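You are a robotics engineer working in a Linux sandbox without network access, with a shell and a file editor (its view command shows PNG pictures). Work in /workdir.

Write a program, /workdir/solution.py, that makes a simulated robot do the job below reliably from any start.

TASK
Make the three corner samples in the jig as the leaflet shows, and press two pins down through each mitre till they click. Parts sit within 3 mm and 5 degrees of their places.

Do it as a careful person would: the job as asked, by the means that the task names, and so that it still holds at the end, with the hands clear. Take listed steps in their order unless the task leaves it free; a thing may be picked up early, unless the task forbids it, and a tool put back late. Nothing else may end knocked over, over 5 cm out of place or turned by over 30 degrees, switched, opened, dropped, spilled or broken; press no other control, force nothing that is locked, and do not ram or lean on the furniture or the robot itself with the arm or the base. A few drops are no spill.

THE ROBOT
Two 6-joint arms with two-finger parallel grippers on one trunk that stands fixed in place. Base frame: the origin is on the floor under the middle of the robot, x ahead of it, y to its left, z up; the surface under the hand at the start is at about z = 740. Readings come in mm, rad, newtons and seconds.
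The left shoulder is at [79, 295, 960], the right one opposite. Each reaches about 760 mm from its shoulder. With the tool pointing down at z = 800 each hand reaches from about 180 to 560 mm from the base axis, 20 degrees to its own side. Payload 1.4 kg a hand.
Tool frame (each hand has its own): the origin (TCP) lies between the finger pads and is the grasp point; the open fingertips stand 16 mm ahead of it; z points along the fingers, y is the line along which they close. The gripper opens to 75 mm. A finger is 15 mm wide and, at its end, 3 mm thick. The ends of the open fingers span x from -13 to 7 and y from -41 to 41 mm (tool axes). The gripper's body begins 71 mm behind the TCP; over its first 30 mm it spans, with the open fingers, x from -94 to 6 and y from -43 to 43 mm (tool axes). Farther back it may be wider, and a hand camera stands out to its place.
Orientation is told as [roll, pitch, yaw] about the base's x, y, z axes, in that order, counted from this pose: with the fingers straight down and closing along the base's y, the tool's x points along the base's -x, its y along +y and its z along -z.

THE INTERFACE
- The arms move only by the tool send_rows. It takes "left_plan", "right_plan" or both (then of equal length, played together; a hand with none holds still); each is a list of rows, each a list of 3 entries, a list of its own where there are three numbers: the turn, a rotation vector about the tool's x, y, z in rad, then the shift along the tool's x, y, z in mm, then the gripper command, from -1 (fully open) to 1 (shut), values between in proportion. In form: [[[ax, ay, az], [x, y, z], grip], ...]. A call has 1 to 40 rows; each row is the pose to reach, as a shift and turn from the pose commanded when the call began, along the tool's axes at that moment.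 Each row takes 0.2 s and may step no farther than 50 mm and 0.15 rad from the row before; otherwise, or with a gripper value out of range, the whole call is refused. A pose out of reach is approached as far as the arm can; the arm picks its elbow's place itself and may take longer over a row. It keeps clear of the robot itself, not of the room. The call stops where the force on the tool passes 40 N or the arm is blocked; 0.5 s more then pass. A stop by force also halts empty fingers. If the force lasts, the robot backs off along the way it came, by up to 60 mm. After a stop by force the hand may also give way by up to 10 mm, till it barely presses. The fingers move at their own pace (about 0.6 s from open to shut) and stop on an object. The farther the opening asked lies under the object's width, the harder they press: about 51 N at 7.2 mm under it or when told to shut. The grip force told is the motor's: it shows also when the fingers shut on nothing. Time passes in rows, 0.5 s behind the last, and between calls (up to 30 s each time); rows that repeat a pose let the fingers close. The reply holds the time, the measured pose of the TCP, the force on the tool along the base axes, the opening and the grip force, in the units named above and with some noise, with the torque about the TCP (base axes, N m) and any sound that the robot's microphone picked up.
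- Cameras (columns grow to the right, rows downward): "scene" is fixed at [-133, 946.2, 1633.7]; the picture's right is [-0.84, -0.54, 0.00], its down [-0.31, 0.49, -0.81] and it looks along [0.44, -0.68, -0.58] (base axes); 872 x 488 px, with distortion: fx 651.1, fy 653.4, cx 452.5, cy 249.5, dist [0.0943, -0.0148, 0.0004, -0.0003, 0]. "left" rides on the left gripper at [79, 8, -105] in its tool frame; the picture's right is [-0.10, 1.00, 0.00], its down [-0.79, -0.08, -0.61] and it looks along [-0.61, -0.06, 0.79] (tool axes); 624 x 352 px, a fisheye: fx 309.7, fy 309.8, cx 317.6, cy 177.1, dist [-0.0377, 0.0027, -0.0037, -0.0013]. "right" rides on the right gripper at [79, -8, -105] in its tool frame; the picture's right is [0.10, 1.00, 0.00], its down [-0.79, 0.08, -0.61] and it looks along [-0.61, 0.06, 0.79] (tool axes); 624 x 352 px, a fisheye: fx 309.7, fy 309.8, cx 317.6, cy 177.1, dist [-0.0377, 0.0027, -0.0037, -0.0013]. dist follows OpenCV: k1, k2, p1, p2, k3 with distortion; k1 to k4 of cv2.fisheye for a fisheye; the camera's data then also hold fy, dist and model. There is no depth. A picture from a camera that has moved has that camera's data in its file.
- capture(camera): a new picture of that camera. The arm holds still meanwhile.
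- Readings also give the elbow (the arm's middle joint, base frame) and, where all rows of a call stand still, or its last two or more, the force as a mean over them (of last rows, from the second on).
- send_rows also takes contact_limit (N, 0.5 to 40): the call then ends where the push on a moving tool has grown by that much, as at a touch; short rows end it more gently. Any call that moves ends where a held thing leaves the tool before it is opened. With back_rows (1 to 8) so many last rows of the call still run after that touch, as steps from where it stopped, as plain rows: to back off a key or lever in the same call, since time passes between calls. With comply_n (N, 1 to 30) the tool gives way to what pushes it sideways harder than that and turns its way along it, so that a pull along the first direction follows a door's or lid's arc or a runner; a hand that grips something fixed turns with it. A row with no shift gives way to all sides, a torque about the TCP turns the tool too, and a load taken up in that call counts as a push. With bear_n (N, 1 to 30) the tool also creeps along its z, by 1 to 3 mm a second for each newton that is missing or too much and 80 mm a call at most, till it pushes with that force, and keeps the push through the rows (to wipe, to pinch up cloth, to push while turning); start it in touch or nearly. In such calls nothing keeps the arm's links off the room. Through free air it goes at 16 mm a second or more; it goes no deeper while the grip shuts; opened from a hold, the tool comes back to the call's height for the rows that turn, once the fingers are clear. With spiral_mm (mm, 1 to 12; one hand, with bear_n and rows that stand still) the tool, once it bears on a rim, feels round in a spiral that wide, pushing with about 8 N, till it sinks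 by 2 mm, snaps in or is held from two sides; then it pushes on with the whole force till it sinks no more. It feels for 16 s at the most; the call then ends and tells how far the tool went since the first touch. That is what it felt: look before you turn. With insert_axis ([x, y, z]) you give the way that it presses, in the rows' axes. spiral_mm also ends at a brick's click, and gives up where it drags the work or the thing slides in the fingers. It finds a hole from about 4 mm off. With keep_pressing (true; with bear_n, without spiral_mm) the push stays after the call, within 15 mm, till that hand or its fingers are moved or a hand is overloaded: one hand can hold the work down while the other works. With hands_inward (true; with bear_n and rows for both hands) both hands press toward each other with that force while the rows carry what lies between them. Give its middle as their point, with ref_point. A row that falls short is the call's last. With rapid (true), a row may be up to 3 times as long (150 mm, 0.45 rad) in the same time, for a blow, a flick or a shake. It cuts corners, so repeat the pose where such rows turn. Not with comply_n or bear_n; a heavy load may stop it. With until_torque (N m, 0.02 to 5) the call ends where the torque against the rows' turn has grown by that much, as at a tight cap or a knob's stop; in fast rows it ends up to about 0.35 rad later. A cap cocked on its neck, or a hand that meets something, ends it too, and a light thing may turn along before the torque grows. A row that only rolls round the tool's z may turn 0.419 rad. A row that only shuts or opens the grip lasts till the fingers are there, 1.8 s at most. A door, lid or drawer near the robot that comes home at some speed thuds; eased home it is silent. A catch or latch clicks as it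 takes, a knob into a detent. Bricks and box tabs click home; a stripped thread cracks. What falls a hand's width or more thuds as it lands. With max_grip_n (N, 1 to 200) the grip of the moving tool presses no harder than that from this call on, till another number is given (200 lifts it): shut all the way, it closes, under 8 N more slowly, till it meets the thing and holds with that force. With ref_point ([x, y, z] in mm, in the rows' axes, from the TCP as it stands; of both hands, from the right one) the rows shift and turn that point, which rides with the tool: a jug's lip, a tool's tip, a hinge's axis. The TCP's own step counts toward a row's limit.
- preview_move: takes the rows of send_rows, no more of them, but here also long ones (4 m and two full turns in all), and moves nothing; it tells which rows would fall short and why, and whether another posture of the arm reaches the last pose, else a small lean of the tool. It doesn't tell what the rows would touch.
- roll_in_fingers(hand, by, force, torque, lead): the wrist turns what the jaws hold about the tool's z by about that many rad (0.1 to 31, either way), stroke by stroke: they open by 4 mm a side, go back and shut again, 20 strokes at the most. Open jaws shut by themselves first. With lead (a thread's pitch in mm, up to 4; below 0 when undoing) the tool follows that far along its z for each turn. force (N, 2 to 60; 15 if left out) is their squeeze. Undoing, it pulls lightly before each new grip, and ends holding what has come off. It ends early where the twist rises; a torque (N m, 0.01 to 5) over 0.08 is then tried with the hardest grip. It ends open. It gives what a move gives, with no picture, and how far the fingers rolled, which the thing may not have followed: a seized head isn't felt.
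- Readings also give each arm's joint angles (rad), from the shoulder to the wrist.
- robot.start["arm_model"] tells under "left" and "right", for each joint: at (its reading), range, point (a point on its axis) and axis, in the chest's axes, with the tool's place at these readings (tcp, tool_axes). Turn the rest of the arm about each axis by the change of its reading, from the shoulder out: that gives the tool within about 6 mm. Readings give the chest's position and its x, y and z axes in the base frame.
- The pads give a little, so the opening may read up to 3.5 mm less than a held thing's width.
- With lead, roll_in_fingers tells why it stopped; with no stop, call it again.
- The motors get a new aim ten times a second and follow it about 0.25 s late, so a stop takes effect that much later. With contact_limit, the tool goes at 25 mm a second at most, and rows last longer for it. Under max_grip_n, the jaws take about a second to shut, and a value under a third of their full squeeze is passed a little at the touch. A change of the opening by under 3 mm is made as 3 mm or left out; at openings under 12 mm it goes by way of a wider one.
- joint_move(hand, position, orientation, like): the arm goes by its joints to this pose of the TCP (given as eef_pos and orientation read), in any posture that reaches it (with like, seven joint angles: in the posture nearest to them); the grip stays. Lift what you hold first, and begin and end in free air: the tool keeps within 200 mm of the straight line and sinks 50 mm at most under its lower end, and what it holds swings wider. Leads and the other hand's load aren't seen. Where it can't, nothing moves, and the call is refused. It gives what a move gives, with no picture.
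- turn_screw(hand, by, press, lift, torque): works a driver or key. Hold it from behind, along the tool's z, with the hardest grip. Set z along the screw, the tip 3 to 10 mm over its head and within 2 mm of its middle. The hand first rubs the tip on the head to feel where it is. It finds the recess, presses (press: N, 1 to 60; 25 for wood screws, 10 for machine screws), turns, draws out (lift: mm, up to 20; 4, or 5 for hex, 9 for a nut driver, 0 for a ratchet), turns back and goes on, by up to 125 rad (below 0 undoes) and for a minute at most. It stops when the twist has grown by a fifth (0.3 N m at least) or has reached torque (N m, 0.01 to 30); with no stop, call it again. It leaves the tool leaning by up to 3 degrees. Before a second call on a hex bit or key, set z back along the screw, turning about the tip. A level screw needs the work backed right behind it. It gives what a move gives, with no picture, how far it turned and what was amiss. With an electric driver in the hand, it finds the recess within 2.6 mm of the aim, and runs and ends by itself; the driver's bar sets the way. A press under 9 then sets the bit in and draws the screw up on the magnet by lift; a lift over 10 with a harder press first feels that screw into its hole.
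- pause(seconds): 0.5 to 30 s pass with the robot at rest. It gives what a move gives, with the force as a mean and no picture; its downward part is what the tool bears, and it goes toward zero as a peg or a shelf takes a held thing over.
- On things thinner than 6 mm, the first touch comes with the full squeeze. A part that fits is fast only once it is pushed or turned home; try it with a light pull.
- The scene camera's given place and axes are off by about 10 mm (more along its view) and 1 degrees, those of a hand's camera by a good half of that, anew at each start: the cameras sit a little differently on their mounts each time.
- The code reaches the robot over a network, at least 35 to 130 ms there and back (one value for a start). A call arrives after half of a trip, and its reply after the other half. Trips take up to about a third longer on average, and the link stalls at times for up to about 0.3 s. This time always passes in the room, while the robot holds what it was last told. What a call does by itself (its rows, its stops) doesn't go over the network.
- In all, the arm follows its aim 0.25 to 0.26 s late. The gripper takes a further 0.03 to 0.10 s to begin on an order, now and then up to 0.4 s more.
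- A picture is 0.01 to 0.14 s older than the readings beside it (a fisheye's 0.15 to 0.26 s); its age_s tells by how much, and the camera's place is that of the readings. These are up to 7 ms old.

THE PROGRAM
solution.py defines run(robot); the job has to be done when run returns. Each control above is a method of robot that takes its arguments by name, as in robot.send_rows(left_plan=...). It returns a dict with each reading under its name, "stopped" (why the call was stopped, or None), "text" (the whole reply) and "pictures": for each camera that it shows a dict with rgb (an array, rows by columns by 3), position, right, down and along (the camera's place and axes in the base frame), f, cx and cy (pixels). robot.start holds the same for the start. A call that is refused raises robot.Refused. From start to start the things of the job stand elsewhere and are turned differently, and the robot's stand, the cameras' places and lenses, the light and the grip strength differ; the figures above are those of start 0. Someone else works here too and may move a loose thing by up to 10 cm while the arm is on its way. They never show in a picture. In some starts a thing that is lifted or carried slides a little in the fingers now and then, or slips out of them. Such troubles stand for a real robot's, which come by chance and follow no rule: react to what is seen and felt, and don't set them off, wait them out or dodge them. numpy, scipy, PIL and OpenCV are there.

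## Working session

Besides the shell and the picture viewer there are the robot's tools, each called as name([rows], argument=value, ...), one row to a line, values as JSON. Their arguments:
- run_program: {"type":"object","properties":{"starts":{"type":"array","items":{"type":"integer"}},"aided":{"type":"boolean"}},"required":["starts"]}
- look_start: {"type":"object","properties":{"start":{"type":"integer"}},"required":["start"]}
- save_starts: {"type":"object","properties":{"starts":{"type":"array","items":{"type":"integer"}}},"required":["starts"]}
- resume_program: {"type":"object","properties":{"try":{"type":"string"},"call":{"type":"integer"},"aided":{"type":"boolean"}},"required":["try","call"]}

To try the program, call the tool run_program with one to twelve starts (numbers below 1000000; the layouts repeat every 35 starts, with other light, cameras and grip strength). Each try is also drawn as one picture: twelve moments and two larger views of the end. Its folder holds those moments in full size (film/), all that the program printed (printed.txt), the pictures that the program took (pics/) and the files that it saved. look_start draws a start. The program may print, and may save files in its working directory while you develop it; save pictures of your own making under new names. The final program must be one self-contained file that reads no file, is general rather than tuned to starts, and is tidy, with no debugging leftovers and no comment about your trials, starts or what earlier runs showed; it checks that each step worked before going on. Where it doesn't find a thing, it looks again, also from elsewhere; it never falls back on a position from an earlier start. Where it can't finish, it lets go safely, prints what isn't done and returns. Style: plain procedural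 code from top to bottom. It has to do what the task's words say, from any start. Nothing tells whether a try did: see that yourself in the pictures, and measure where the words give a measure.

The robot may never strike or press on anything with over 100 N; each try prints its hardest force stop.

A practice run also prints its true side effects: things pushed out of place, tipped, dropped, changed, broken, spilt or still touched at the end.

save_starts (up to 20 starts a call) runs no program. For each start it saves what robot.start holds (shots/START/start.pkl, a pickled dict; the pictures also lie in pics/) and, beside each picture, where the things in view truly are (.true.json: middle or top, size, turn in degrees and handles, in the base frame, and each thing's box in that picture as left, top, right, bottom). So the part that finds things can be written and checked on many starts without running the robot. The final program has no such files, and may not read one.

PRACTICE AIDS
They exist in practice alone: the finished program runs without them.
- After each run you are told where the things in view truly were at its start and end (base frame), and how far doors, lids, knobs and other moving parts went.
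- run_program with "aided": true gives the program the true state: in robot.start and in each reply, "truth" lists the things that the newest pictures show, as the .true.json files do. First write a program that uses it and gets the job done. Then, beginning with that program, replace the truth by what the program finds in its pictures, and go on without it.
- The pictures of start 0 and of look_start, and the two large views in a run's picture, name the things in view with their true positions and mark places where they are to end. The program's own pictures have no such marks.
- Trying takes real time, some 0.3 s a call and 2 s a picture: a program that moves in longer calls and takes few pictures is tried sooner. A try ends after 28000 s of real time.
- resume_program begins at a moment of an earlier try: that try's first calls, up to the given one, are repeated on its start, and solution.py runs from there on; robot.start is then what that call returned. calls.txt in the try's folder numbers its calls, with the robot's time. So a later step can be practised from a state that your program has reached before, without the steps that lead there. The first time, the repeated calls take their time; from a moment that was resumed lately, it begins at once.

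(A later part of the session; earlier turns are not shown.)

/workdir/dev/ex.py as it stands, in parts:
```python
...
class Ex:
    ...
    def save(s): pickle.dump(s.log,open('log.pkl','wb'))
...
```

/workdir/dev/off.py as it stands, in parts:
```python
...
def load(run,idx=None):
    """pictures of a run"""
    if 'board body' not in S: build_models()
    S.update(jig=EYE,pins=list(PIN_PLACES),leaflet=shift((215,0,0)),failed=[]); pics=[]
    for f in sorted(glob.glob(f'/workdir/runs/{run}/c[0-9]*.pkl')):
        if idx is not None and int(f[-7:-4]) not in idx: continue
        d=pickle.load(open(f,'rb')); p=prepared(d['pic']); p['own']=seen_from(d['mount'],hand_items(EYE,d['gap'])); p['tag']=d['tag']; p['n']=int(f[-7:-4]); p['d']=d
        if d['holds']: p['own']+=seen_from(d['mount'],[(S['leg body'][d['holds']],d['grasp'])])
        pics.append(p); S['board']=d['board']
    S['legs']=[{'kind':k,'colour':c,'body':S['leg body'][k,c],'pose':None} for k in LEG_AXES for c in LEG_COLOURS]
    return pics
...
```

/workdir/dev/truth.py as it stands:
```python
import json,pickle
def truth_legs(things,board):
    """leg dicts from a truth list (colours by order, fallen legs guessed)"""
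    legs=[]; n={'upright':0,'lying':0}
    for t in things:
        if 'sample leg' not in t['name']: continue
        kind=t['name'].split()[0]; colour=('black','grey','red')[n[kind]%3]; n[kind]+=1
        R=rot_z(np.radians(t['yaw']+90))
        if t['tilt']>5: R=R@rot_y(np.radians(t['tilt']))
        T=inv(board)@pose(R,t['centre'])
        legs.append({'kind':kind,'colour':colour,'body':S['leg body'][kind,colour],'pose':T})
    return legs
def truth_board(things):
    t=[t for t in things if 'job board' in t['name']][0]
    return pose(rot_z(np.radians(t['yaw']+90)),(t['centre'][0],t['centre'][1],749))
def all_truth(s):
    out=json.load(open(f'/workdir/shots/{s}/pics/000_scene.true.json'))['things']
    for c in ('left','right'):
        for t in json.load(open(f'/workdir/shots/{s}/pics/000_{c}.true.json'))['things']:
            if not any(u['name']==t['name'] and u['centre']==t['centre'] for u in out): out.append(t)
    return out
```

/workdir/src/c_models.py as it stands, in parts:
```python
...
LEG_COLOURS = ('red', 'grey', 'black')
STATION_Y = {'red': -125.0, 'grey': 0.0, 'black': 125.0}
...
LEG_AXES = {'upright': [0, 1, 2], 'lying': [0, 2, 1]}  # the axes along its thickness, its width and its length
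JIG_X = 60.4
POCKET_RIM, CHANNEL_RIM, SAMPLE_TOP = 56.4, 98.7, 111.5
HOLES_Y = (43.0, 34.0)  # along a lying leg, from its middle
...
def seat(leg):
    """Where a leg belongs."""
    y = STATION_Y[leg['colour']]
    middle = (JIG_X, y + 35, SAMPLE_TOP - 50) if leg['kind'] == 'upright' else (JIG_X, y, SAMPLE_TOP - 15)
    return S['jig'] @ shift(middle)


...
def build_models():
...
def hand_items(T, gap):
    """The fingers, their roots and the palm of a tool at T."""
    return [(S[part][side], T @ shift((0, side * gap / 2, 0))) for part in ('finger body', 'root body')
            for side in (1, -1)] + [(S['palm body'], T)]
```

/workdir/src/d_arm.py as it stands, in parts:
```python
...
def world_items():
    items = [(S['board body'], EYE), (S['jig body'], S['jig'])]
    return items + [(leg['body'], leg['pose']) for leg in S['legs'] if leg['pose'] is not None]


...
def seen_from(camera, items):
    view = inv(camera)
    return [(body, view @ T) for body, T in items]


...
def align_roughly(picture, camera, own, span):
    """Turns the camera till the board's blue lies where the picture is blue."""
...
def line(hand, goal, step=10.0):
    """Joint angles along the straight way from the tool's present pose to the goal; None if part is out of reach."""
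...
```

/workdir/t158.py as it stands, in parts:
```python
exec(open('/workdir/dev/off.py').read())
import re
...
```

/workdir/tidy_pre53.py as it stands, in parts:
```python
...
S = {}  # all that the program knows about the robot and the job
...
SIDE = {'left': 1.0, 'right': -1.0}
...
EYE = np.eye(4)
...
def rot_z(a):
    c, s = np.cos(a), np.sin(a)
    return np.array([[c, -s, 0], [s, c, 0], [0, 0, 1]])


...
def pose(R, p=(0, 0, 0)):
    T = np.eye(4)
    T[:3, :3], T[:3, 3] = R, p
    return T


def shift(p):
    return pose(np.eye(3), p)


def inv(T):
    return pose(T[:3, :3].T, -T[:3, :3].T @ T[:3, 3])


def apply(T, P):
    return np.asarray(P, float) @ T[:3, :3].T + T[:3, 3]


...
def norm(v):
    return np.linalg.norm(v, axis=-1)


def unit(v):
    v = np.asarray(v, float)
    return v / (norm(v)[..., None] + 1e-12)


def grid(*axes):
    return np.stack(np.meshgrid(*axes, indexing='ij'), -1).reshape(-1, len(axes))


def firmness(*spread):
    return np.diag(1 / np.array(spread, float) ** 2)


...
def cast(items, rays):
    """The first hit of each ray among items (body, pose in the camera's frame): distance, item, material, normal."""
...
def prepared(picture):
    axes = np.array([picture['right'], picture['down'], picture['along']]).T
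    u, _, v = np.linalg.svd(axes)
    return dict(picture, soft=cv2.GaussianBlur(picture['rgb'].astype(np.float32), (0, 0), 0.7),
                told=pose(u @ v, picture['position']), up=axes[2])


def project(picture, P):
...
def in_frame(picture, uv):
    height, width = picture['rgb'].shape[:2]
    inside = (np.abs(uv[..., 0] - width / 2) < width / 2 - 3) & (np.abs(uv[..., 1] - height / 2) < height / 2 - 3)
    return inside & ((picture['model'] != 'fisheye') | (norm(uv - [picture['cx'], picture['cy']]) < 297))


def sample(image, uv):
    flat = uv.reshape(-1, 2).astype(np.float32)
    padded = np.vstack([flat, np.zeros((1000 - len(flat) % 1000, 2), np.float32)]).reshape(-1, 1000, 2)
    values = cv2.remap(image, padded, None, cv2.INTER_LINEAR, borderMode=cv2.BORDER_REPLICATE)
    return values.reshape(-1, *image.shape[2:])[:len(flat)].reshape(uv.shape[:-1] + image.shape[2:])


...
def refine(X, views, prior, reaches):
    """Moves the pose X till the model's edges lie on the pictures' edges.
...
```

run_program(starts=[3001,3002,3003,3004,3005,3006,3007,3008,3009,3010,3011,3012])

```text
start 3001: the program ran to its end; ended at 1666 s after 1285 calls; force stops 0; side effects: none; picture: runs/056_start3001/film.png
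truly, at the start (base frame, mm): upright sample leg middle [409.0, 140.0, 799.0], turned 124.0 degrees; lying sample leg middle [580.0, -316.0, 764.0], turned 161.0 degrees; upright sample leg middle [296.0, 209.0, 799.0], turned -120.0 degrees; lying sample leg middle [465.0, -371.0, 764.0], turned -102.0 degrees; upright sample leg middle [517.0, 442.0, 799.0], turned 162.0 degrees; lying sample leg middle [237.0, -198.0, 749.0], turned 74.0 degrees; corner sample job board middle [430.0, 18.0, 757.0], turned -90.0 degrees; pinning jig middle [490.0, 18.0, 798.0], turned -90.0 degrees
truly, at the end (base frame, mm): upright sample leg middle [493.0, 180.0, 811.0], turned -90.0 degrees; lying sample leg middle [493.0, 145.0, 846.0], turned -90.0 degrees; upright sample leg middle [494.0, 55.0, 811.0], turned -90.0 degrees; lying sample leg middle [494.0, 20.0, 846.0], turned -90.0 degrees; upright sample leg middle [494.0, -70.0, 811.0], turned -90.0 degrees; lying sample leg middle [495.0, -105.0, 846.0], turned -89.0 degrees; corner pin middle [493.0, 188.0, 851.0], turned -20.0 degrees
All three samples are made and pinned.

start 3002: the program ran to its end; ended at 1158 s after 912 calls; force stops 0; side effects: none; picture: runs/056_start3002/film.png
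truly, at the start (base frame, mm): upright sample leg middle [513.0, 372.0, 799.0], turned -171.0 degrees; lying sample leg middle [477.0, -439.0, 764.0], turned 177.0 degrees; upright sample leg middle [524.0, 218.0, 799.0], turned 119.0 degrees; lying sample leg middle [270.0, -396.0, 764.0], turned 41.0 degrees; upright sample leg middle [332.0, 179.0, 799.0], turned 108.0 degrees; lying sample leg middle [624.0, -349.0, 755.0], turned 161.0 degrees; corner sample job board middle [430.0, -32.0, 757.0], turned -90.0 degrees; pinning jig middle [490.0, -32.0, 798.0], turned -90.0 degrees; keepsake button middle [283.0, 488.0, 750.0], turned -90.0 degrees
truly, at the end (base frame, mm): upright sample leg middle [489.0, 128.0, 811.0], turned -90.0 degrees; lying sample leg middle [490.0, 93.0, 846.0], turned -90.0 degrees; upright sample leg middle [490.0, 3.0, 811.0], turned -90.0 degrees; lying sample leg middle [490.0, -32.0, 846.0], turned -90.0 degrees; upright sample leg middle [490.0, -122.0, 811.0], turned -90.0 degrees; lying sample leg middle [490.0, -157.0, 846.0], turned -90.0 degrees; corner pin middle [489.0, 136.0, 850.0], turned -72.0 degrees; corner pin middle [490.0, 11.0, 849.0], turned -80.0 degrees; keepsake button middle [283.0, 488.0, 750.0], turned -90.0 degrees; peg holder middle [283.0, 548.0, 744.0], turned -90.0 degrees; keepsake plate middle [283.0, 588.0, 750.0], turned -90.0 degrees
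All three samples are made and pinned.

start 3003: the program ran to its end; ended at 977 s after 862 calls; force stops 0; side effects: none; picture: runs/056_start3003/film.png
truly, at the start (base frame, mm): upright sample leg middle [475.0, 246.0, 799.0], turned -59.0 degrees; lying sample leg middle [319.0, -150.0, 764.0], turned 36.0 degrees; upright sample leg middle [256.0, 178.0, 799.0], turned 93.0 degrees; lying sample leg middle [226.0, -232.0, 764.0], turned -26.0 degrees; upright sample leg middle [539.0, 387.0, 799.0], turned 62.0 degrees; lying sample leg middle [252.0, -37.0, 764.0], turned 108.0 degrees; corner sample job board middle [380.0, 18.0, 757.0], turned -90.0 degrees; pinning jig middle [440.0, 18.0, 798.0], turned -90.0 degrees; leaflet middle [697.0, 120.0, 873.0], turned -79.0 degrees
truly, at the end (base frame, mm): upright sample leg middle [439.0, 178.0, 811.0], turned -90.0 degrees; lying sample leg middle [439.0, 143.0, 846.0], turned -90.0 degrees; upright sample leg middle [440.0, 54.0, 811.0], turned -90.0 degrees; lying sample leg middle [440.0, 18.0, 846.0], turned -90.0 degrees; upright sample leg middle [440.0, -72.0, 811.0], turned -90.0 degrees; lying sample leg middle [440.0, -107.0, 846.0], turned -90.0 degrees; corner pin middle [439.0, 186.0, 849.0], turned 11.0 degrees; peg holder middle [233.0, 598.0, 744.0], turned -90.0 degrees; keepsake plate middle [233.0, 638.0, 750.0], turned -90.0 degrees
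All three samples are made and pinned.

start 3004: the program ran to its end; ended at 1161 s after 916 calls; force stops 0; side effects: none; picture: runs/056_start3004/film.png
truly, at the start (base frame, mm): upright sample leg middle [667.0, 468.0, 799.0], turned 11.0 degrees; lying sample leg middle [530.0, -343.0, 764.0], turned 27.0 degrees; upright sample leg middle [469.0, 213.0, 799.0], turned -138.0 degrees; lying sample leg middle [682.0, -261.0, 764.0], turned -38.0 degrees; upright sample leg middle [396.0, 83.0, 799.0], turned -105.0 degrees; lying sample leg middle [468.0, -166.0, 764.0], turned 2.0 degrees; corner sample job board middle [530.0, 68.0, 757.0], turned -90.0 degrees; pinning jig middle [590.0, 68.0, 798.0], turned -90.0 degrees; keepsake button middle [383.0, 588.0, 750.0], turned -90.0 degrees
truly, at the end (base frame, mm): upright sample leg middle [553.0, 230.0, 811.0], turned -89.0 degrees; lying sample leg middle [554.0, 194.0, 846.0], turned -88.0 degrees; upright sample leg middle [556.0, 104.0, 811.0], turned -89.0 degrees; lying sample leg middle [557.0, 69.0, 846.0], turned -89.0 degrees; upright sample leg middle [559.0, -20.0, 811.0], turned -89.0 degrees; lying sample leg middle [560.0, -56.0, 846.0], turned -89.0 degrees; corner pin middle [553.0, 238.0, 850.0], turned -89.0 degrees; corner pin middle [556.0, 103.0, 851.0], turned -91.0 degrees; keepsake button middle [383.0, 588.0, 750.0], turned -90.0 degrees; peg holder middle [383.0, 648.0, 744.0], turned -90.0 degrees; keepsake plate middle [383.0, 688.0, 750.0], turned -90.0 degrees
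All three samples are made and pinned.

start 3005: the program ran to its end; ended at 1149 s after 945 calls; force stops 0; side effects: none; picture: runs/056_start3005/film.png
truly, at the start (base frame, mm): upright sample leg middle [346.0, 56.0, 799.0], turned 43.0 degrees; lying sample leg middle [376.0, -420.0, 764.0], turned -93.0 degrees; upright sample leg middle [462.0, 132.0, 799.0], turned -31.0 degrees; lying sample leg middle [278.0, -318.0, 764.0], turned 6.0 degrees; upright sample leg middle [412.0, 140.0, 799.0], turned 96.0 degrees; lying sample leg middle [303.0, -433.0, 764.0], turned -120.0 degrees; corner sample job board middle [430.0, -132.0, 757.0], turned -90.0 degrees; pinning jig middle [490.0, -132.0, 798.0], turned -90.0 degrees; keepsake button middle [283.0, 388.0, 750.0], turned -90.0 degrees
truly, at the end (base frame, mm): upright sample leg middle [490.0, 28.0, 811.0], turned -90.0 degrees; lying sample leg middle [490.0, -7.0, 846.0], turned -90.0 degrees; upright sample leg middle [490.0, -97.0, 811.0], turned -90.0 degrees; lying sample leg middle [490.0, -133.0, 846.0], turned -90.0 degrees; upright sample leg middle [490.0, -222.0, 811.0], turned -90.0 degrees; lying sample leg middle [490.0, -257.0, 846.0], turned -90.0 degrees; corner pin middle [490.0, 36.0, 851.0], turned 109.0 degrees; corner sample job board middle [430.0, -132.0, 757.0], turned -90.0 degrees; pinning jig middle [490.0, -132.0, 798.0], turned -90.0 degrees
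All three samples are made and pinned.

start 3006: the program ran to its end; ended at 2298 s after 1436 calls; force stops 0; side effects: none; picture: runs/056_start3006/film.png
truly, at the start (base frame, mm): upright sample leg middle [379.0, 46.0, 799.0], turned -88.0 degrees; lying sample leg middle [643.0, -482.0, 764.0], turned -17.0 degrees; upright sample leg middle [752.0, 210.0, 749.0], turned 42.0 degrees; lying sample leg middle [403.0, -334.0, 764.0], turned 36.0 degrees; upright sample leg middle [409.0, 420.0, 754.0], turned -19.0 degrees; lying sample leg middle [577.0, -421.0, 758.0], turned -90.0 degrees; corner sample job board middle [530.0, -82.0, 757.0], turned -90.0 degrees; pinning jig middle [590.0, -82.0, 798.0], turned -90.0 degrees
truly, at the end (base frame, mm): upright sample leg middle [561.0, 78.0, 811.0], turned -90.0 degrees; lying sample leg middle [562.0, 43.0, 846.0], turned -90.0 degrees; upright sample leg middle [563.0, -47.0, 811.0], turned -89.0 degrees; lying sample leg middle [564.0, -82.0, 846.0], turned -89.0 degrees; upright sample leg middle [565.0, -172.0, 811.0], turned -90.0 degrees; lying sample leg middle [566.0, -207.0, 846.0], turned -90.0 degrees; keepsake button middle [376.0, 439.0, 750.0], turned -92.0 degrees; peg holder middle [380.0, 499.0, 744.0], turned -93.0 degrees; keepsake plate middle [382.0, 538.0, 750.0], turned -93.0 degrees
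All three samples are made and pinned.

start 3007: the program ran to its end; ended at 2396 s after 1311 calls; force stops 0; side effects: none; picture: runs/056_start3007/film.png
truly, at the start (base frame, mm): upright sample leg middle [251.0, 400.0, 799.0], turned 13.0 degrees; lying sample leg middle [338.0, -343.0, 764.0], turned 79.0 degrees; upright sample leg middle [492.0, 439.0, 799.0], turned 144.0 degrees; lying sample leg middle [408.0, -352.0, 764.0], turned 77.0 degrees; upright sample leg middle [472.0, 278.0, 799.0], turned 110.0 degrees; lying sample leg middle [226.0, -343.0, 764.0], turned -94.0 degrees; pinning jig middle [440.0, 18.0, 798.0], turned -90.0 degrees; corner sample job board middle [380.0, 18.0, 757.0], turned -90.0 degrees; leaflet middle [702.0, 16.0, 873.0], turned -97.0 degrees
truly, at the end (base frame, mm): upright sample leg middle [440.0, 178.0, 811.0], turned -90.0 degrees; lying sample leg middle [440.0, 143.0, 846.0], turned -90.0 degrees; upright sample leg middle [441.0, 53.0, 811.0], turned -90.0 degrees; lying sample leg middle [440.0, 18.0, 846.0], turned -90.0 degrees; upright sample leg middle [440.0, -72.0, 811.0], turned -90.0 degrees; lying sample leg middle [440.0, -108.0, 846.0], turned -90.0 degrees; corner pin middle [440.0, 186.0, 849.0], turned -109.0 degrees
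All three samples are made and pinned.

start 3008: the program ran to its end; ended at 1013 s after 840 calls; force stops 0; side effects: none; picture: runs/056_start3008/film.png
truly, at the start (base frame, mm): upright sample leg middle [489.0, 226.0, 799.0], turned 162.0 degrees; lying sample leg middle [328.0, -400.0, 764.0], turned 158.0 degrees; upright sample leg middle [350.0, 289.0, 799.0], turned -107.0 degrees; lying sample leg middle [353.0, -154.0, 764.0], turned 142.0 degrees; upright sample leg middle [441.0, 175.0, 799.0], turned -19.0 degrees; lying sample leg middle [637.0, -323.0, 764.0], turned -125.0 degrees; corner sample job board middle [480.0, -32.0, 757.0], turned -90.0 degrees; pinning jig middle [540.0, -32.0, 798.0], turned -90.0 degrees; keepsake button middle [333.0, 488.0, 750.0], turned -90.0 degrees
truly, at the end (base frame, mm): upright sample leg middle [540.0, 128.0, 811.0], turned -90.0 degrees; lying sample leg middle [540.0, 93.0, 846.0], turned -90.0 degrees; upright sample leg middle [540.0, 3.0, 811.0], turned -91.0 degrees; lying sample leg middle [540.0, -32.0, 846.0], turned -91.0 degrees; upright sample leg middle [540.0, -122.0, 811.0], turned -90.0 degrees; lying sample leg middle [540.0, -157.0, 846.0], turned -90.0 degrees; keepsake button middle [333.0, 488.0, 750.0], turned -90.0 degrees; peg holder middle [333.0, 548.0, 744.0], turned -90.0 degrees; keepsake plate middle [333.0, 588.0, 750.0], turned -90.0 degrees
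All three samples are made and pinned.

start 3009: the program ran to its end; ended at 1239 s after 1075 calls; force stops 0; side effects: none; picture: runs/056_start3009/film.png
truly, at the start (base frame, mm): upright sample leg middle [662.0, 373.0, 799.0], turned -155.0 degrees; lying sample leg middle [585.0, -427.0, 758.0], turned -19.0 degrees; upright sample leg middle [682.0, 153.0, 799.0], turned 25.0 degrees; lying sample leg middle [399.0, -423.0, 764.0], turned -29.0 degrees; upright sample leg middle [602.0, 251.0, 799.0], turned 132.0 degrees; lying sample leg middle [380.0, -239.0, 764.0], turned -149.0 degrees; corner sample job board middle [530.0, -32.0, 757.0], turned -90.0 degrees; pinning jig middle [590.0, -32.0, 798.0], turned -90.0 degrees; keepsake button middle [383.0, 488.0, 750.0], turned -90.0 degrees
truly, at the end (base frame, mm): upright sample leg middle [557.0, 128.0, 811.0], turned -90.0 degrees; lying sample leg middle [558.0, 93.0, 846.0], turned -90.0 degrees; upright sample leg middle [558.0, 3.0, 811.0], turned -90.0 degrees; lying sample leg middle [559.0, -32.0, 846.0], turned -90.0 degrees; upright sample leg middle [559.0, -122.0, 811.0], turned -90.0 degrees; lying sample leg middle [560.0, -157.0, 846.0], turned -90.0 degrees; corner pin middle [558.0, 136.0, 849.0], turned -72.0 degrees; keepsake plate middle [383.0, 588.0, 750.0], turned -90.0 degrees
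All three samples are made and pinned.

start 3010: the program ran to its end; ended at 1668 s after 1366 calls; force stops 0; side effects: none; picture: runs/056_start3010/film.png
truly, at the start (base frame, mm): upright sample leg middle [332.0, 398.0, 799.0], turned -60.0 degrees; lying sample leg middle [460.0, -175.0, 764.0], turned 11.0 degrees; upright sample leg middle [382.0, 197.0, 799.0], turned -26.0 degrees; lying sample leg middle [555.0, -337.0, 764.0], turned 20.0 degrees; upright sample leg middle [633.0, 329.0, 799.0], turned -51.0 degrees; lying sample leg middle [343.0, -95.0, 764.0], turned -7.0 degrees; corner sample job board middle [480.0, 68.0, 757.0], turned -90.0 degrees; pinning jig middle [540.0, 68.0, 798.0], turned -90.0 degrees; keepsake button middle [333.0, 588.0, 750.0], turned -90.0 degrees
truly, at the end (base frame, mm): upright sample leg middle [541.0, 228.0, 811.0], turned -90.0 degrees; lying sample leg middle [541.0, 193.0, 846.0], turned -90.0 degrees; upright sample leg middle [541.0, 104.0, 811.0], turned -90.0 degrees; lying sample leg middle [541.0, 68.0, 846.0], turned -90.0 degrees; upright sample leg middle [541.0, -21.0, 811.0], turned -90.0 degrees; lying sample leg middle [541.0, -57.0, 846.0], turned -90.0 degrees; corner pin middle [541.0, 236.0, 850.0], turned -93.0 degrees
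All three samples are made and pinned.

start 3011: the program ran to its end; ended at 1348 s after 1041 calls; force stops 0; side effects: none; picture: runs/056_start3011/film.png
truly, at the start (base frame, mm): upright sample leg middle [329.0, 112.0, 799.0], turned -96.0 degrees; lying sample leg middle [360.0, -345.0, 764.0], turned 41.0 degrees; upright sample leg middle [682.0, 76.0, 784.0], turned 89.0 degrees; lying sample leg middle [322.0, 25.0, 764.0], turned 73.0 degrees; upright sample leg middle [385.0, -86.0, 799.0], turned -22.0 degrees; lying sample leg middle [386.0, -244.0, 764.0], turned -41.0 degrees; corner sample job board middle [480.0, -82.0, 757.0], turned -90.0 degrees; pinning jig middle [540.0, -82.0, 798.0], turned -90.0 degrees; keepsake button middle [333.0, 438.0, 750.0], turned -90.0 degrees
truly, at the end (base frame, mm): upright sample leg middle [540.0, 78.0, 811.0], turned -90.0 degrees; lying sample leg middle [541.0, 43.0, 846.0], turned -90.0 degrees; upright sample leg middle [541.0, -47.0, 811.0], turned -90.0 degrees; lying sample leg middle [541.0, -82.0, 846.0], turned -90.0 degrees; upright sample leg middle [541.0, -172.0, 811.0], turned -90.0 degrees; lying sample leg middle [541.0, -207.0, 846.0], turned -90.0 degrees
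All three samples are made and pinned.

start 3012: the program ran to its end; ended at 1112 s after 909 calls; force stops 0; side effects: none; picture: runs/056_start3012/film.png
truly, at the start (base frame, mm): upright sample leg middle [632.0, 43.0, 749.0], turned -23.0 degrees; lying sample leg middle [625.0, -449.0, 749.0], turned 86.0 degrees; upright sample leg middle [411.0, -30.0, 799.0], turned -166.0 degrees; lying sample leg middle [277.0, -134.0, 764.0], turned 141.0 degrees; upright sample leg middle [475.0, 231.0, 799.0], turned 146.0 degrees; lying sample leg middle [566.0, -174.0, 764.0], turned 99.0 degrees; corner sample job board middle [430.0, -82.0, 757.0], turned -90.0 degrees; pinning jig middle [490.0, -82.0, 798.0], turned -90.0 degrees; keepsake button middle [283.0, 438.0, 750.0], turned -90.0 degrees
truly, at the end (base frame, mm): upright sample leg middle [490.0, 78.0, 811.0], turned -90.0 degrees; lying sample leg middle [490.0, 43.0, 846.0], turned -90.0 degrees; upright sample leg middle [489.0, -47.0, 811.0], turned -90.0 degrees; lying sample leg middle [490.0, -82.0, 846.0], turned -90.0 degrees; upright sample leg middle [490.0, -172.0, 811.0], turned -90.0 degrees; lying sample leg middle [490.0, -207.0, 846.0], turned -90.0 degrees; corner pin middle [490.0, 86.0, 849.0], turned -80.0 degrees
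All three samples are made and pinned.
```

```bash
cd /workdir; grep -h "pressed" runs/055_*/log.txt runs/053_*/log.txt | grep " True " | sed 's/.*| //' | head -150 | tr '\n' ';' | cut -c1-3500; echo; ls runs/056_start3001 runs/056_start3001/film; ls runs/056_start3001/pics | tail -4; for d in runs/056_*; do echo -n "$d snaps: "; grep -c -i snap $d/calls.txt; done; head -3 runs/056_start3001/calls.txt
```

```text
;;;;;;[-1.4  1.   1. ] t1;[-2.4  1.   1. ] t2;[-2.4  1.   1. ] t1;[-1.4  0.   1. ] t0;[-1.4  1.   2. ] t1;[-2.4  1.   1. ] t1;;;;;;;;;;;;;;;;;;;;;;;;;;;;;;[-1.4  0.   1. ] t1;;[-0.4  0.   1. ] t0;[-0.4  0.   1. ] t1;[-0.4  0.   1. ] t1;[-0.4  0.   1. ] t1;;;;;;;;;;;;;;;;;;;;;;;;;;;[-1.4  1.   1. ] t0;[-1.4  0.   1. ] t2;[-0.4  0.   1. ] t1;[-1.4  0.   1. ] t1;;;;;;;;;;;;;;;;;;;;;;;;;;;;;;;;;;;;;;;;;;;;;;;;;;;;;;;;;;;;;;;;;

runs/056_start3001:
calls.txt
film
film.png
pics
printed.txt
solution.py

runs/056_start3001/film:
00_0s.png
01_41s.png
02_104s.png
03_202s.png
04_302s.png
05_436s.png
06_540s.png
07_742s.png
08_1036s.png
09_1275s.png
10_1491s.png
11_1666s.png
996_left.json
996_left.png
998_left.json
998_left.png
runs/056_start3001 snaps: 0
runs/056_start3002 snaps: 0
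runs/056_start3003 snaps: 0
runs/056_start3004 snaps: 0
runs/056_start3005 snaps: 0
runs/056_start3006 snaps: 0
runs/056_start3007 snaps: 0
runs/056_start3008 snaps: 0
runs/056_start3009 snaps: 0
runs/056_start3010 snaps: 0
runs/056_start3011 snaps: 0
runs/056_start3012 snaps: 0
1 3.9 s joint_move
2 5.3 s joint_move
3 9.1 s send_rows
```

View /workdir/runs/056_start3007/film.png

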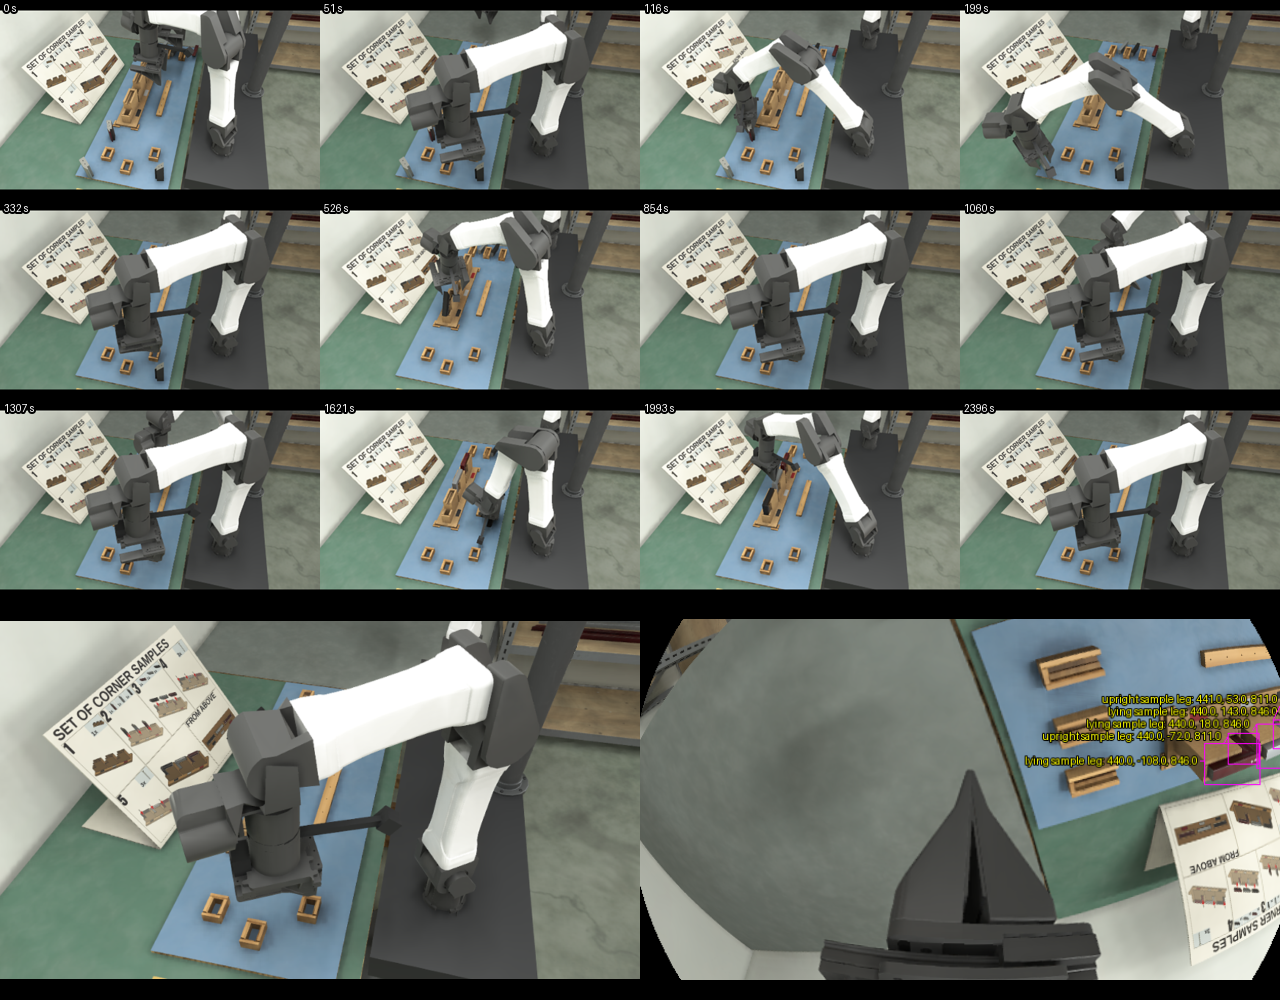

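```bash
cd /workdir && cat runs/056_start3001/pics/998_left.json; echo; ls runs/056_start3001/pics | sort -n | tail -4; sed -n 1,60p src/b_vision.py | grep -n "def prepared" -A16; grep -n "HOLES_Y\|STATION_Y\|SAMPLE_TOP\|JIG_X" src/c_models.py | head; grep -n "def seat" -A6 src/c_models.py; cat runs/056_start3001/printed.txt | head -5
```

```text
{"position": [410.5, 217.2, 973.4], "right": [0.3544, 0.9345, 0.0339], "down": [0.6781, -0.2817, 0.6789], "along": [0.644, -0.2175, -0.7335], "f": 309.7, "cx": 317.6, "cy": 177.1, "fy": 309.8, "dist": [-0.0377, 0.0027, -0.0037, -0.0013], "model": "fisheye", "age_s": 0.191}
1330_left.json
1330_left.png
1333_left.json
1333_left.png
6:STATION_Y = {'red': -125.0, 'grey': 0.0, 'black': 125.0}
9:JIG_X = 60.4
10:POCKET_RIM, CHANNEL_RIM, SAMPLE_TOP = 56.4, 98.7, 111.5
11:HOLES_Y = (43.0, 34.0)  # along a lying leg, from its middle
40:    x, half, outer = JIG_X, 9.43, 17.4
42:    for colour, y in STATION_Y.items():
75:    y = STATION_Y[leg['colour']]
76:    middle = (JIG_X, y + 35, SAMPLE_TOP - 50) if leg['kind'] == 'upright' else (JIG_X, y, SAMPLE_TOP - 15)
73:def seat(leg):
74-    """Where a leg belongs."""
75-    y = STATION_Y[leg['colour']]
76-    middle = (JIG_X, y + 35, SAMPLE_TOP - 50) if leg['kind'] == 'upright' else (JIG_X, y, SAMPLE_TOP - 15)
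77-    return S['jig'] @ shift(middle)
78-
79-
All three samples are made and pinned.
```

```bash
cd /workdir && grep -n "def prepared" -A14 src/*.py | cut -c1-170; grep -n "def project" -A10 src/*.py | cut -c1-170
```

```text
src/b_vision.py:86:def prepared(picture):
src/b_vision.py-87-    axes = np.array([picture['right'], picture['down'], picture['along']]).T
src/b_vision.py-88-    u, _, v = np.linalg.svd(axes)
src/b_vision.py-89-    return dict(picture, soft=cv2.GaussianBlur(picture['rgb'].astype(np.float32), (0, 0), 0.7),
src/b_vision.py-90-                told=pose(u @ v, picture['position']), up=axes[2])
src/b_vision.py-91-
src/b_vision.py-92-
src/b_vision.py-93-def project(picture, P):
src/b_vision.py-94-    k, r = picture['dist'], np.hypot(P[..., 0], P[..., 1]) + 1e-9
src/b_vision.py-95-    if picture['model'] == 'fisheye':
src/b_vision.py-96-        t = np.minimum(np.arctan2(r, P[..., 2]), 1.45)
src/b_vision.py-97-        scale = t * np.polyval([k[3], k[2], k[1], k[0], 1], t * t) / r
src/b_vision.py-98-    else:
src/b_vision.py-99-        z = np.maximum(P[..., 2], 0.7 * r)
src/b_vision.py-100-        scale = np.polyval([k[4], k[1], k[0], 1], (r / z) ** 2) / z
src/b_vision.py:93:def project(picture, P):
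src/b_vision.py-94-    k, r = picture['dist'], np.hypot(P[..., 0], P[..., 1]) + 1e-9
src/b_vision.py-95-    if picture['model'] == 'fisheye':
src/b_vision.py-96-        t = np.minimum(np.arctan2(r, P[..., 2]), 1.45)
src/b_vision.py-97-        scale = t * np.polyval([k[3], k[2], k[1], k[0], 1], t * t) / r
src/b_vision.py-98-    else:
src/b_vision.py-99-        z = np.maximum(P[..., 2], 0.7 * r)
src/b_vision.py-100-        scale = np.polyval([k[4], k[1], k[0], 1], (r / z) ** 2) / z
src/b_vision.py-101-    return P[..., :2] * scale[..., None] * [picture['f'], picture['fy']] + [picture['cx'], picture['cy']]
src/b_vision.py-102-
src/b_vision.py-103-
```

```bash
cd /workdir && cat > t160.py <<'EOF'
exec(open('/workdir/dev/off.py').read())
from PIL import Image
END={3001:((493,145),(495,-105)),3002:((490,93),(490,-157)),3003:((439,143),(440,-107)),3004:((554,194),(560,-56)),3005:((490,-7),(490,-257)),3006:((562,43),(566,-207)),
3007:((440,143),(440,-108)),3008:((540,93),(540,-157)),3009:((558,93),(560,-157)),3010:((541,193),(541,-57)),3011:((541,43),(541,-207)),3012:((490,43),(490,-207))}
build_models(); S.update(jig=EYE,pins=[],leaflet=shift((215,0,0)),failed=[])
S['legs']=[{'kind':k,'colour':c,'body':S['leg body'][k,c],'pose':None} for k in LEG_AXES for c in LEG_COLOURS]
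for l in S['legs']: l['pose']=seat(l)
def mount(hand):
    s=SIDE[hand]; A=np.array([[-0.10*s,1,0],[-0.79,-0.08*s,-0.61],[-0.61,-0.06*s,0.79]]).T; u,_,v=np.linalg.svd(A); return pose(u@v,(79,8*s,-105))
rows=[]
for st in sorted(END)[int(sys.argv[1])*6:][:6]:
    a,b=np.array(END[st],float); d=a-b; R=rot_z(np.arctan2(-d[0],d[1])); B=pose(R,np.r_[(a+b)/2,749]-R@(JIG_X,0,0))
    fs=sorted(glob.glob(f'runs/056_start{st}/pics/*.json'),key=lambda f:-int(f.split('/')[-1].split('_')[0])); got={}
    for f in fs[:170]:
        hand=f.split('_')[-1][:-5]
        if hand=='scene' or len(got)==3: continue
        j=json.load(open(f)); j['rgb']=np.array(Image.open(f[:-4]+'png').convert('RGB')); p=prepared(j); cam=inv(B)@p['told']; own=seen_from(mount(hand),hand_items(EYE,12))
        def ok(cam,c,wide):
            P=apply(inv(cam),grid([JIG_X-wide,JIG_X+wide],STATION_Y[c]+np.array([34-wide,43+wide]),[SAMPLE_TOP]))
            return in_frame(p,project(p,P)).all() and norm(P).max()<260 and (cam[2,3]>SAMPLE_TOP+70) and (c=='black' or cast(own,unit(P))[1].max()<0)
        cs=[c for c in LEG_COLOURS if c not in got and ok(cam,c,6)]
        if not cs: continue
        start=align_roughly(p,cam,own,0.15)
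        fit=refine(start,lambda T:[(p,seen_from(T,world_items())+own,(0,1))],firmness(15,15,15,0.05,0.05,0.05),(20,10,6,3))
        if fit['score']<0.3: continue
        for c in cs:
            if ok(fit['pose'],c,5):
                g=grid(np.arange(16,-16,-0.2),np.arange(22,-26,-0.2),[0])+(JIG_X,STATION_Y[c]+38.5,SAMPLE_TOP+0.5)
                im=sample(p['rgb'].astype(np.float32),project(p,apply(inv(fit['pose']),g))).reshape(160,240,3)
                im=(255*(im/255)**0.6).astype(np.uint8).copy()
                for y in HOLES_Y: u=int((22-(y-38.5))*5); cv2.line(im,(u,150),(u,159),(0,255,0),1)
                cv2.putText(im,f"{st} {c} {f.split('/')[-1][:-5]}",(2,12),0,0.4,(255,255,0),1); got[c]=im
    rows.append(np.hstack([got.get(c,np.zeros((160,240,3),np.uint8)) for c in LEG_COLOURS]))
Image.fromarray(np.vstack(rows)).save(f'tmp/tops{sys.argv[1]}.png')
EOF
(python t160.py 0 & python t160.py 1; wait) 2>&1 | tail; python -c "
from PIL import Image; import numpy as np
Image.fromarray(np.hstack([np.array(Image.open(f'/workdir/tmp/tops{k}.png')) for k in (0,1)])).save('/workdir/tmp/tops.png')"
```

```text
(no output)
```

View /workdir/tmp/tops.png

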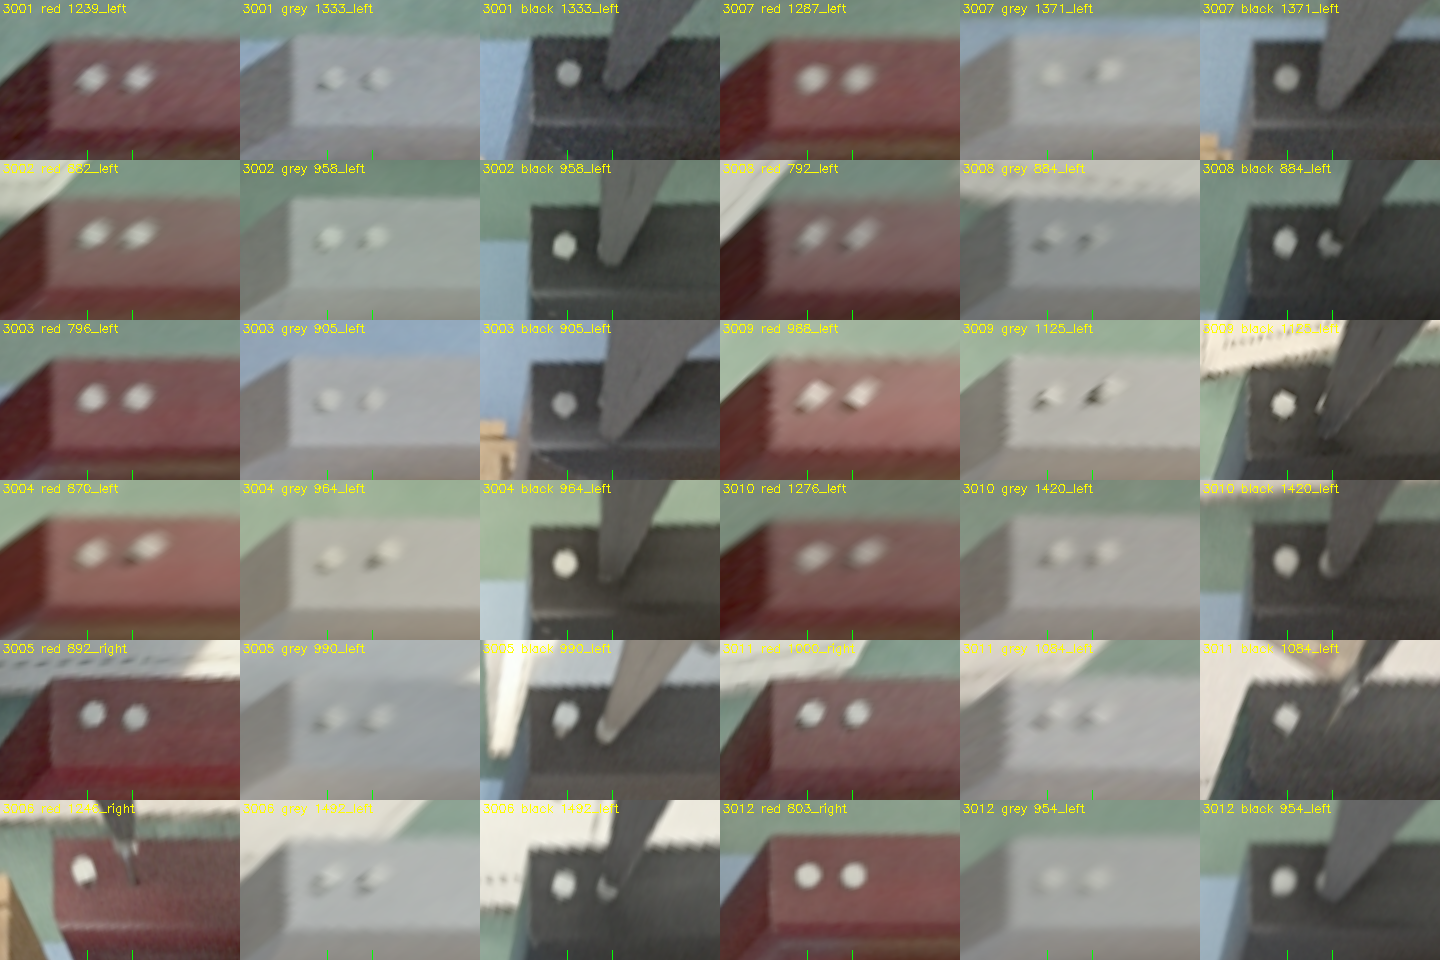

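```bash
cd /workdir; ls runs/056_start3011/pics/*.png | sed 's/.*\///' | sort -n | tail -14 | tr '\n' ' '; echo; tail -22 runs/056_start3011/calls.txt | tr '\n' ';'; echo; ls runs/056_start3006/pics/*.png | sed 's/.*\///' | sort -n | awk -F_ '$1>1235 && $1<1345' | tr '\n' ' '; cat sheet2.py
```

```text
1047_left.png 1049_left.png 1051_left.png 1054_left.png 1056_left.png 1058_left.png 1060_left.png 1068_left.png 1075_left.png 1078_left.png 1080_left.png 1082_left.png 1084_left.png 1086_left.png 
1020 1325.3 s send_rows;1021 1326.1 s send_rows;1022 1326.8 s joint_move;1023 1326.9 s capture;1024 1327.7 s send_rows;1025 1328.4 s joint_move;1026 1328.5 s capture;1027 1330.5 s send_rows;1028 1330.5 s capture;1029 1332.0 s send_rows;1030 1332.0 s capture;1031 1333.8 s send_rows;1032 1333.9 s capture;1033 1335.7 s send_rows;1034 1335.7 s capture;1035 1337.2 s send_rows;1036 1337.9 s send_rows;1037 1338.7 s send_rows;1038 1339.6 s send_rows;1039 1340.8 s send_rows;1040 1347.3 s send_rows;1041 1348.1 s joint_move;
1238_right.png 1244_right.png 1246_right.png 1248_right.png 1250_right.png 1253_right.png 1261_right.png 1267_right.png 1268_right.png 1273_right.png 1276_right.png 1283_right.png 1286_right.png 1288_right.png 1290_right.png 1292_right.png 1293_right.png 1295_right.png 1297_right.png 1299_right.png 1301_right.png 1303_right.png 1305_right.png 1307_right.png 1309_right.png 1311_right.png 1313_right.png 1321_right.png 1328_right.png 1330_right.png 1332_right.png 1334_right.png 1336_right.png 1338_right.png import sys,glob,cv2,numpy as np
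run=sys.argv[1]; ks=eval(sys.argv[2]); x0,y0,x1,y1=map(int,sys.argv[3].split(',')); cols=int(sys.argv[4])
fs=[f for f in sorted(glob.glob(f'runs/{run}/pics/*.png'),key=lambda f:int(f.split('/')[-1].split('_')[0])) if not f.split('/')[-1].startswith('000')]
ims=[]; w=1500//cols; h=w*(y1-y0)//(x1-x0)
for k in ks:
    im=cv2.resize(cv2.imread(fs[k])[y0:y1,x0:x1],(w,h),interpolation=cv2.INTER_CUBIC); im=(255*(im/255.)**0.55).astype(np.uint8); cv2.putText(im,'%d'%k,(3,14),0,0.5,(0,255,255),1); ims.append(im)
while len(ims)%cols: ims.append(ims[0]*0)
cv2.imwrite('tmp/sheet.png',np.vstack([np.hstack(ims[i:i+cols]) for i in range(0,len(ims),cols)]))
```

```bash
cd /workdir && cat > t161.py <<'EOF'
import cv2,numpy as np
L=[('3011',f'{n}_left') for n in (1068,1078,1080,1082,1084,1086)]+[('3006',f'{n}_right') for n in (1283,1328,1330,1334,1336,1338)]
ims=[]
for s,n in L:
    im=cv2.resize(cv2.imread(f'runs/056_start{s}/pics/{n}.png')[110:230,240:400],(480,360),interpolation=cv2.INTER_CUBIC); im=(255*(im/255.)**0.6).astype(np.uint8); cv2.putText(im,s+' '+n,(3,16),0,0.55,(0,255,255),1); ims.append(im)
cv2.imwrite('tmp/sheet.png',np.vstack([np.hstack(ims[i:i+3]) for i in range(0,12,3)]))
EOF
python t161.py; ls runs/056_start3006/pics/*.png | sed 's/.*\///' | sort -n | awk -F_ '$1>1335' | tr '\n' ' '
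```

```text
1336_right.png 1338_right.png 1348_left.png 1351_left.png 1352_left.png 1358_left.png 1361_left.png 1366_left.png 1368_left.png 1375_left.png 1382_left.png 1384_left.png 1390_left.png 1392_left.png 1399_left.png 1406_left.png 1413_left.png 1420_left.png 1422_left.png 1424_left.png 1425_left.png 1430_left.png 1433_left.png 1440_left.png 1443_left.png 1445_left.png 1447_left.png 1448_left.png 1450_left.png 1452_left.png 1454_left.png 1456_left.png 1458_left.png 1464_left.png 1466_left.png 1468_left.png 1470_left.png 1478_left.png 1483_left.png 1486_left.png 1488_left.png 1490_left.png 1492_left.png 
```

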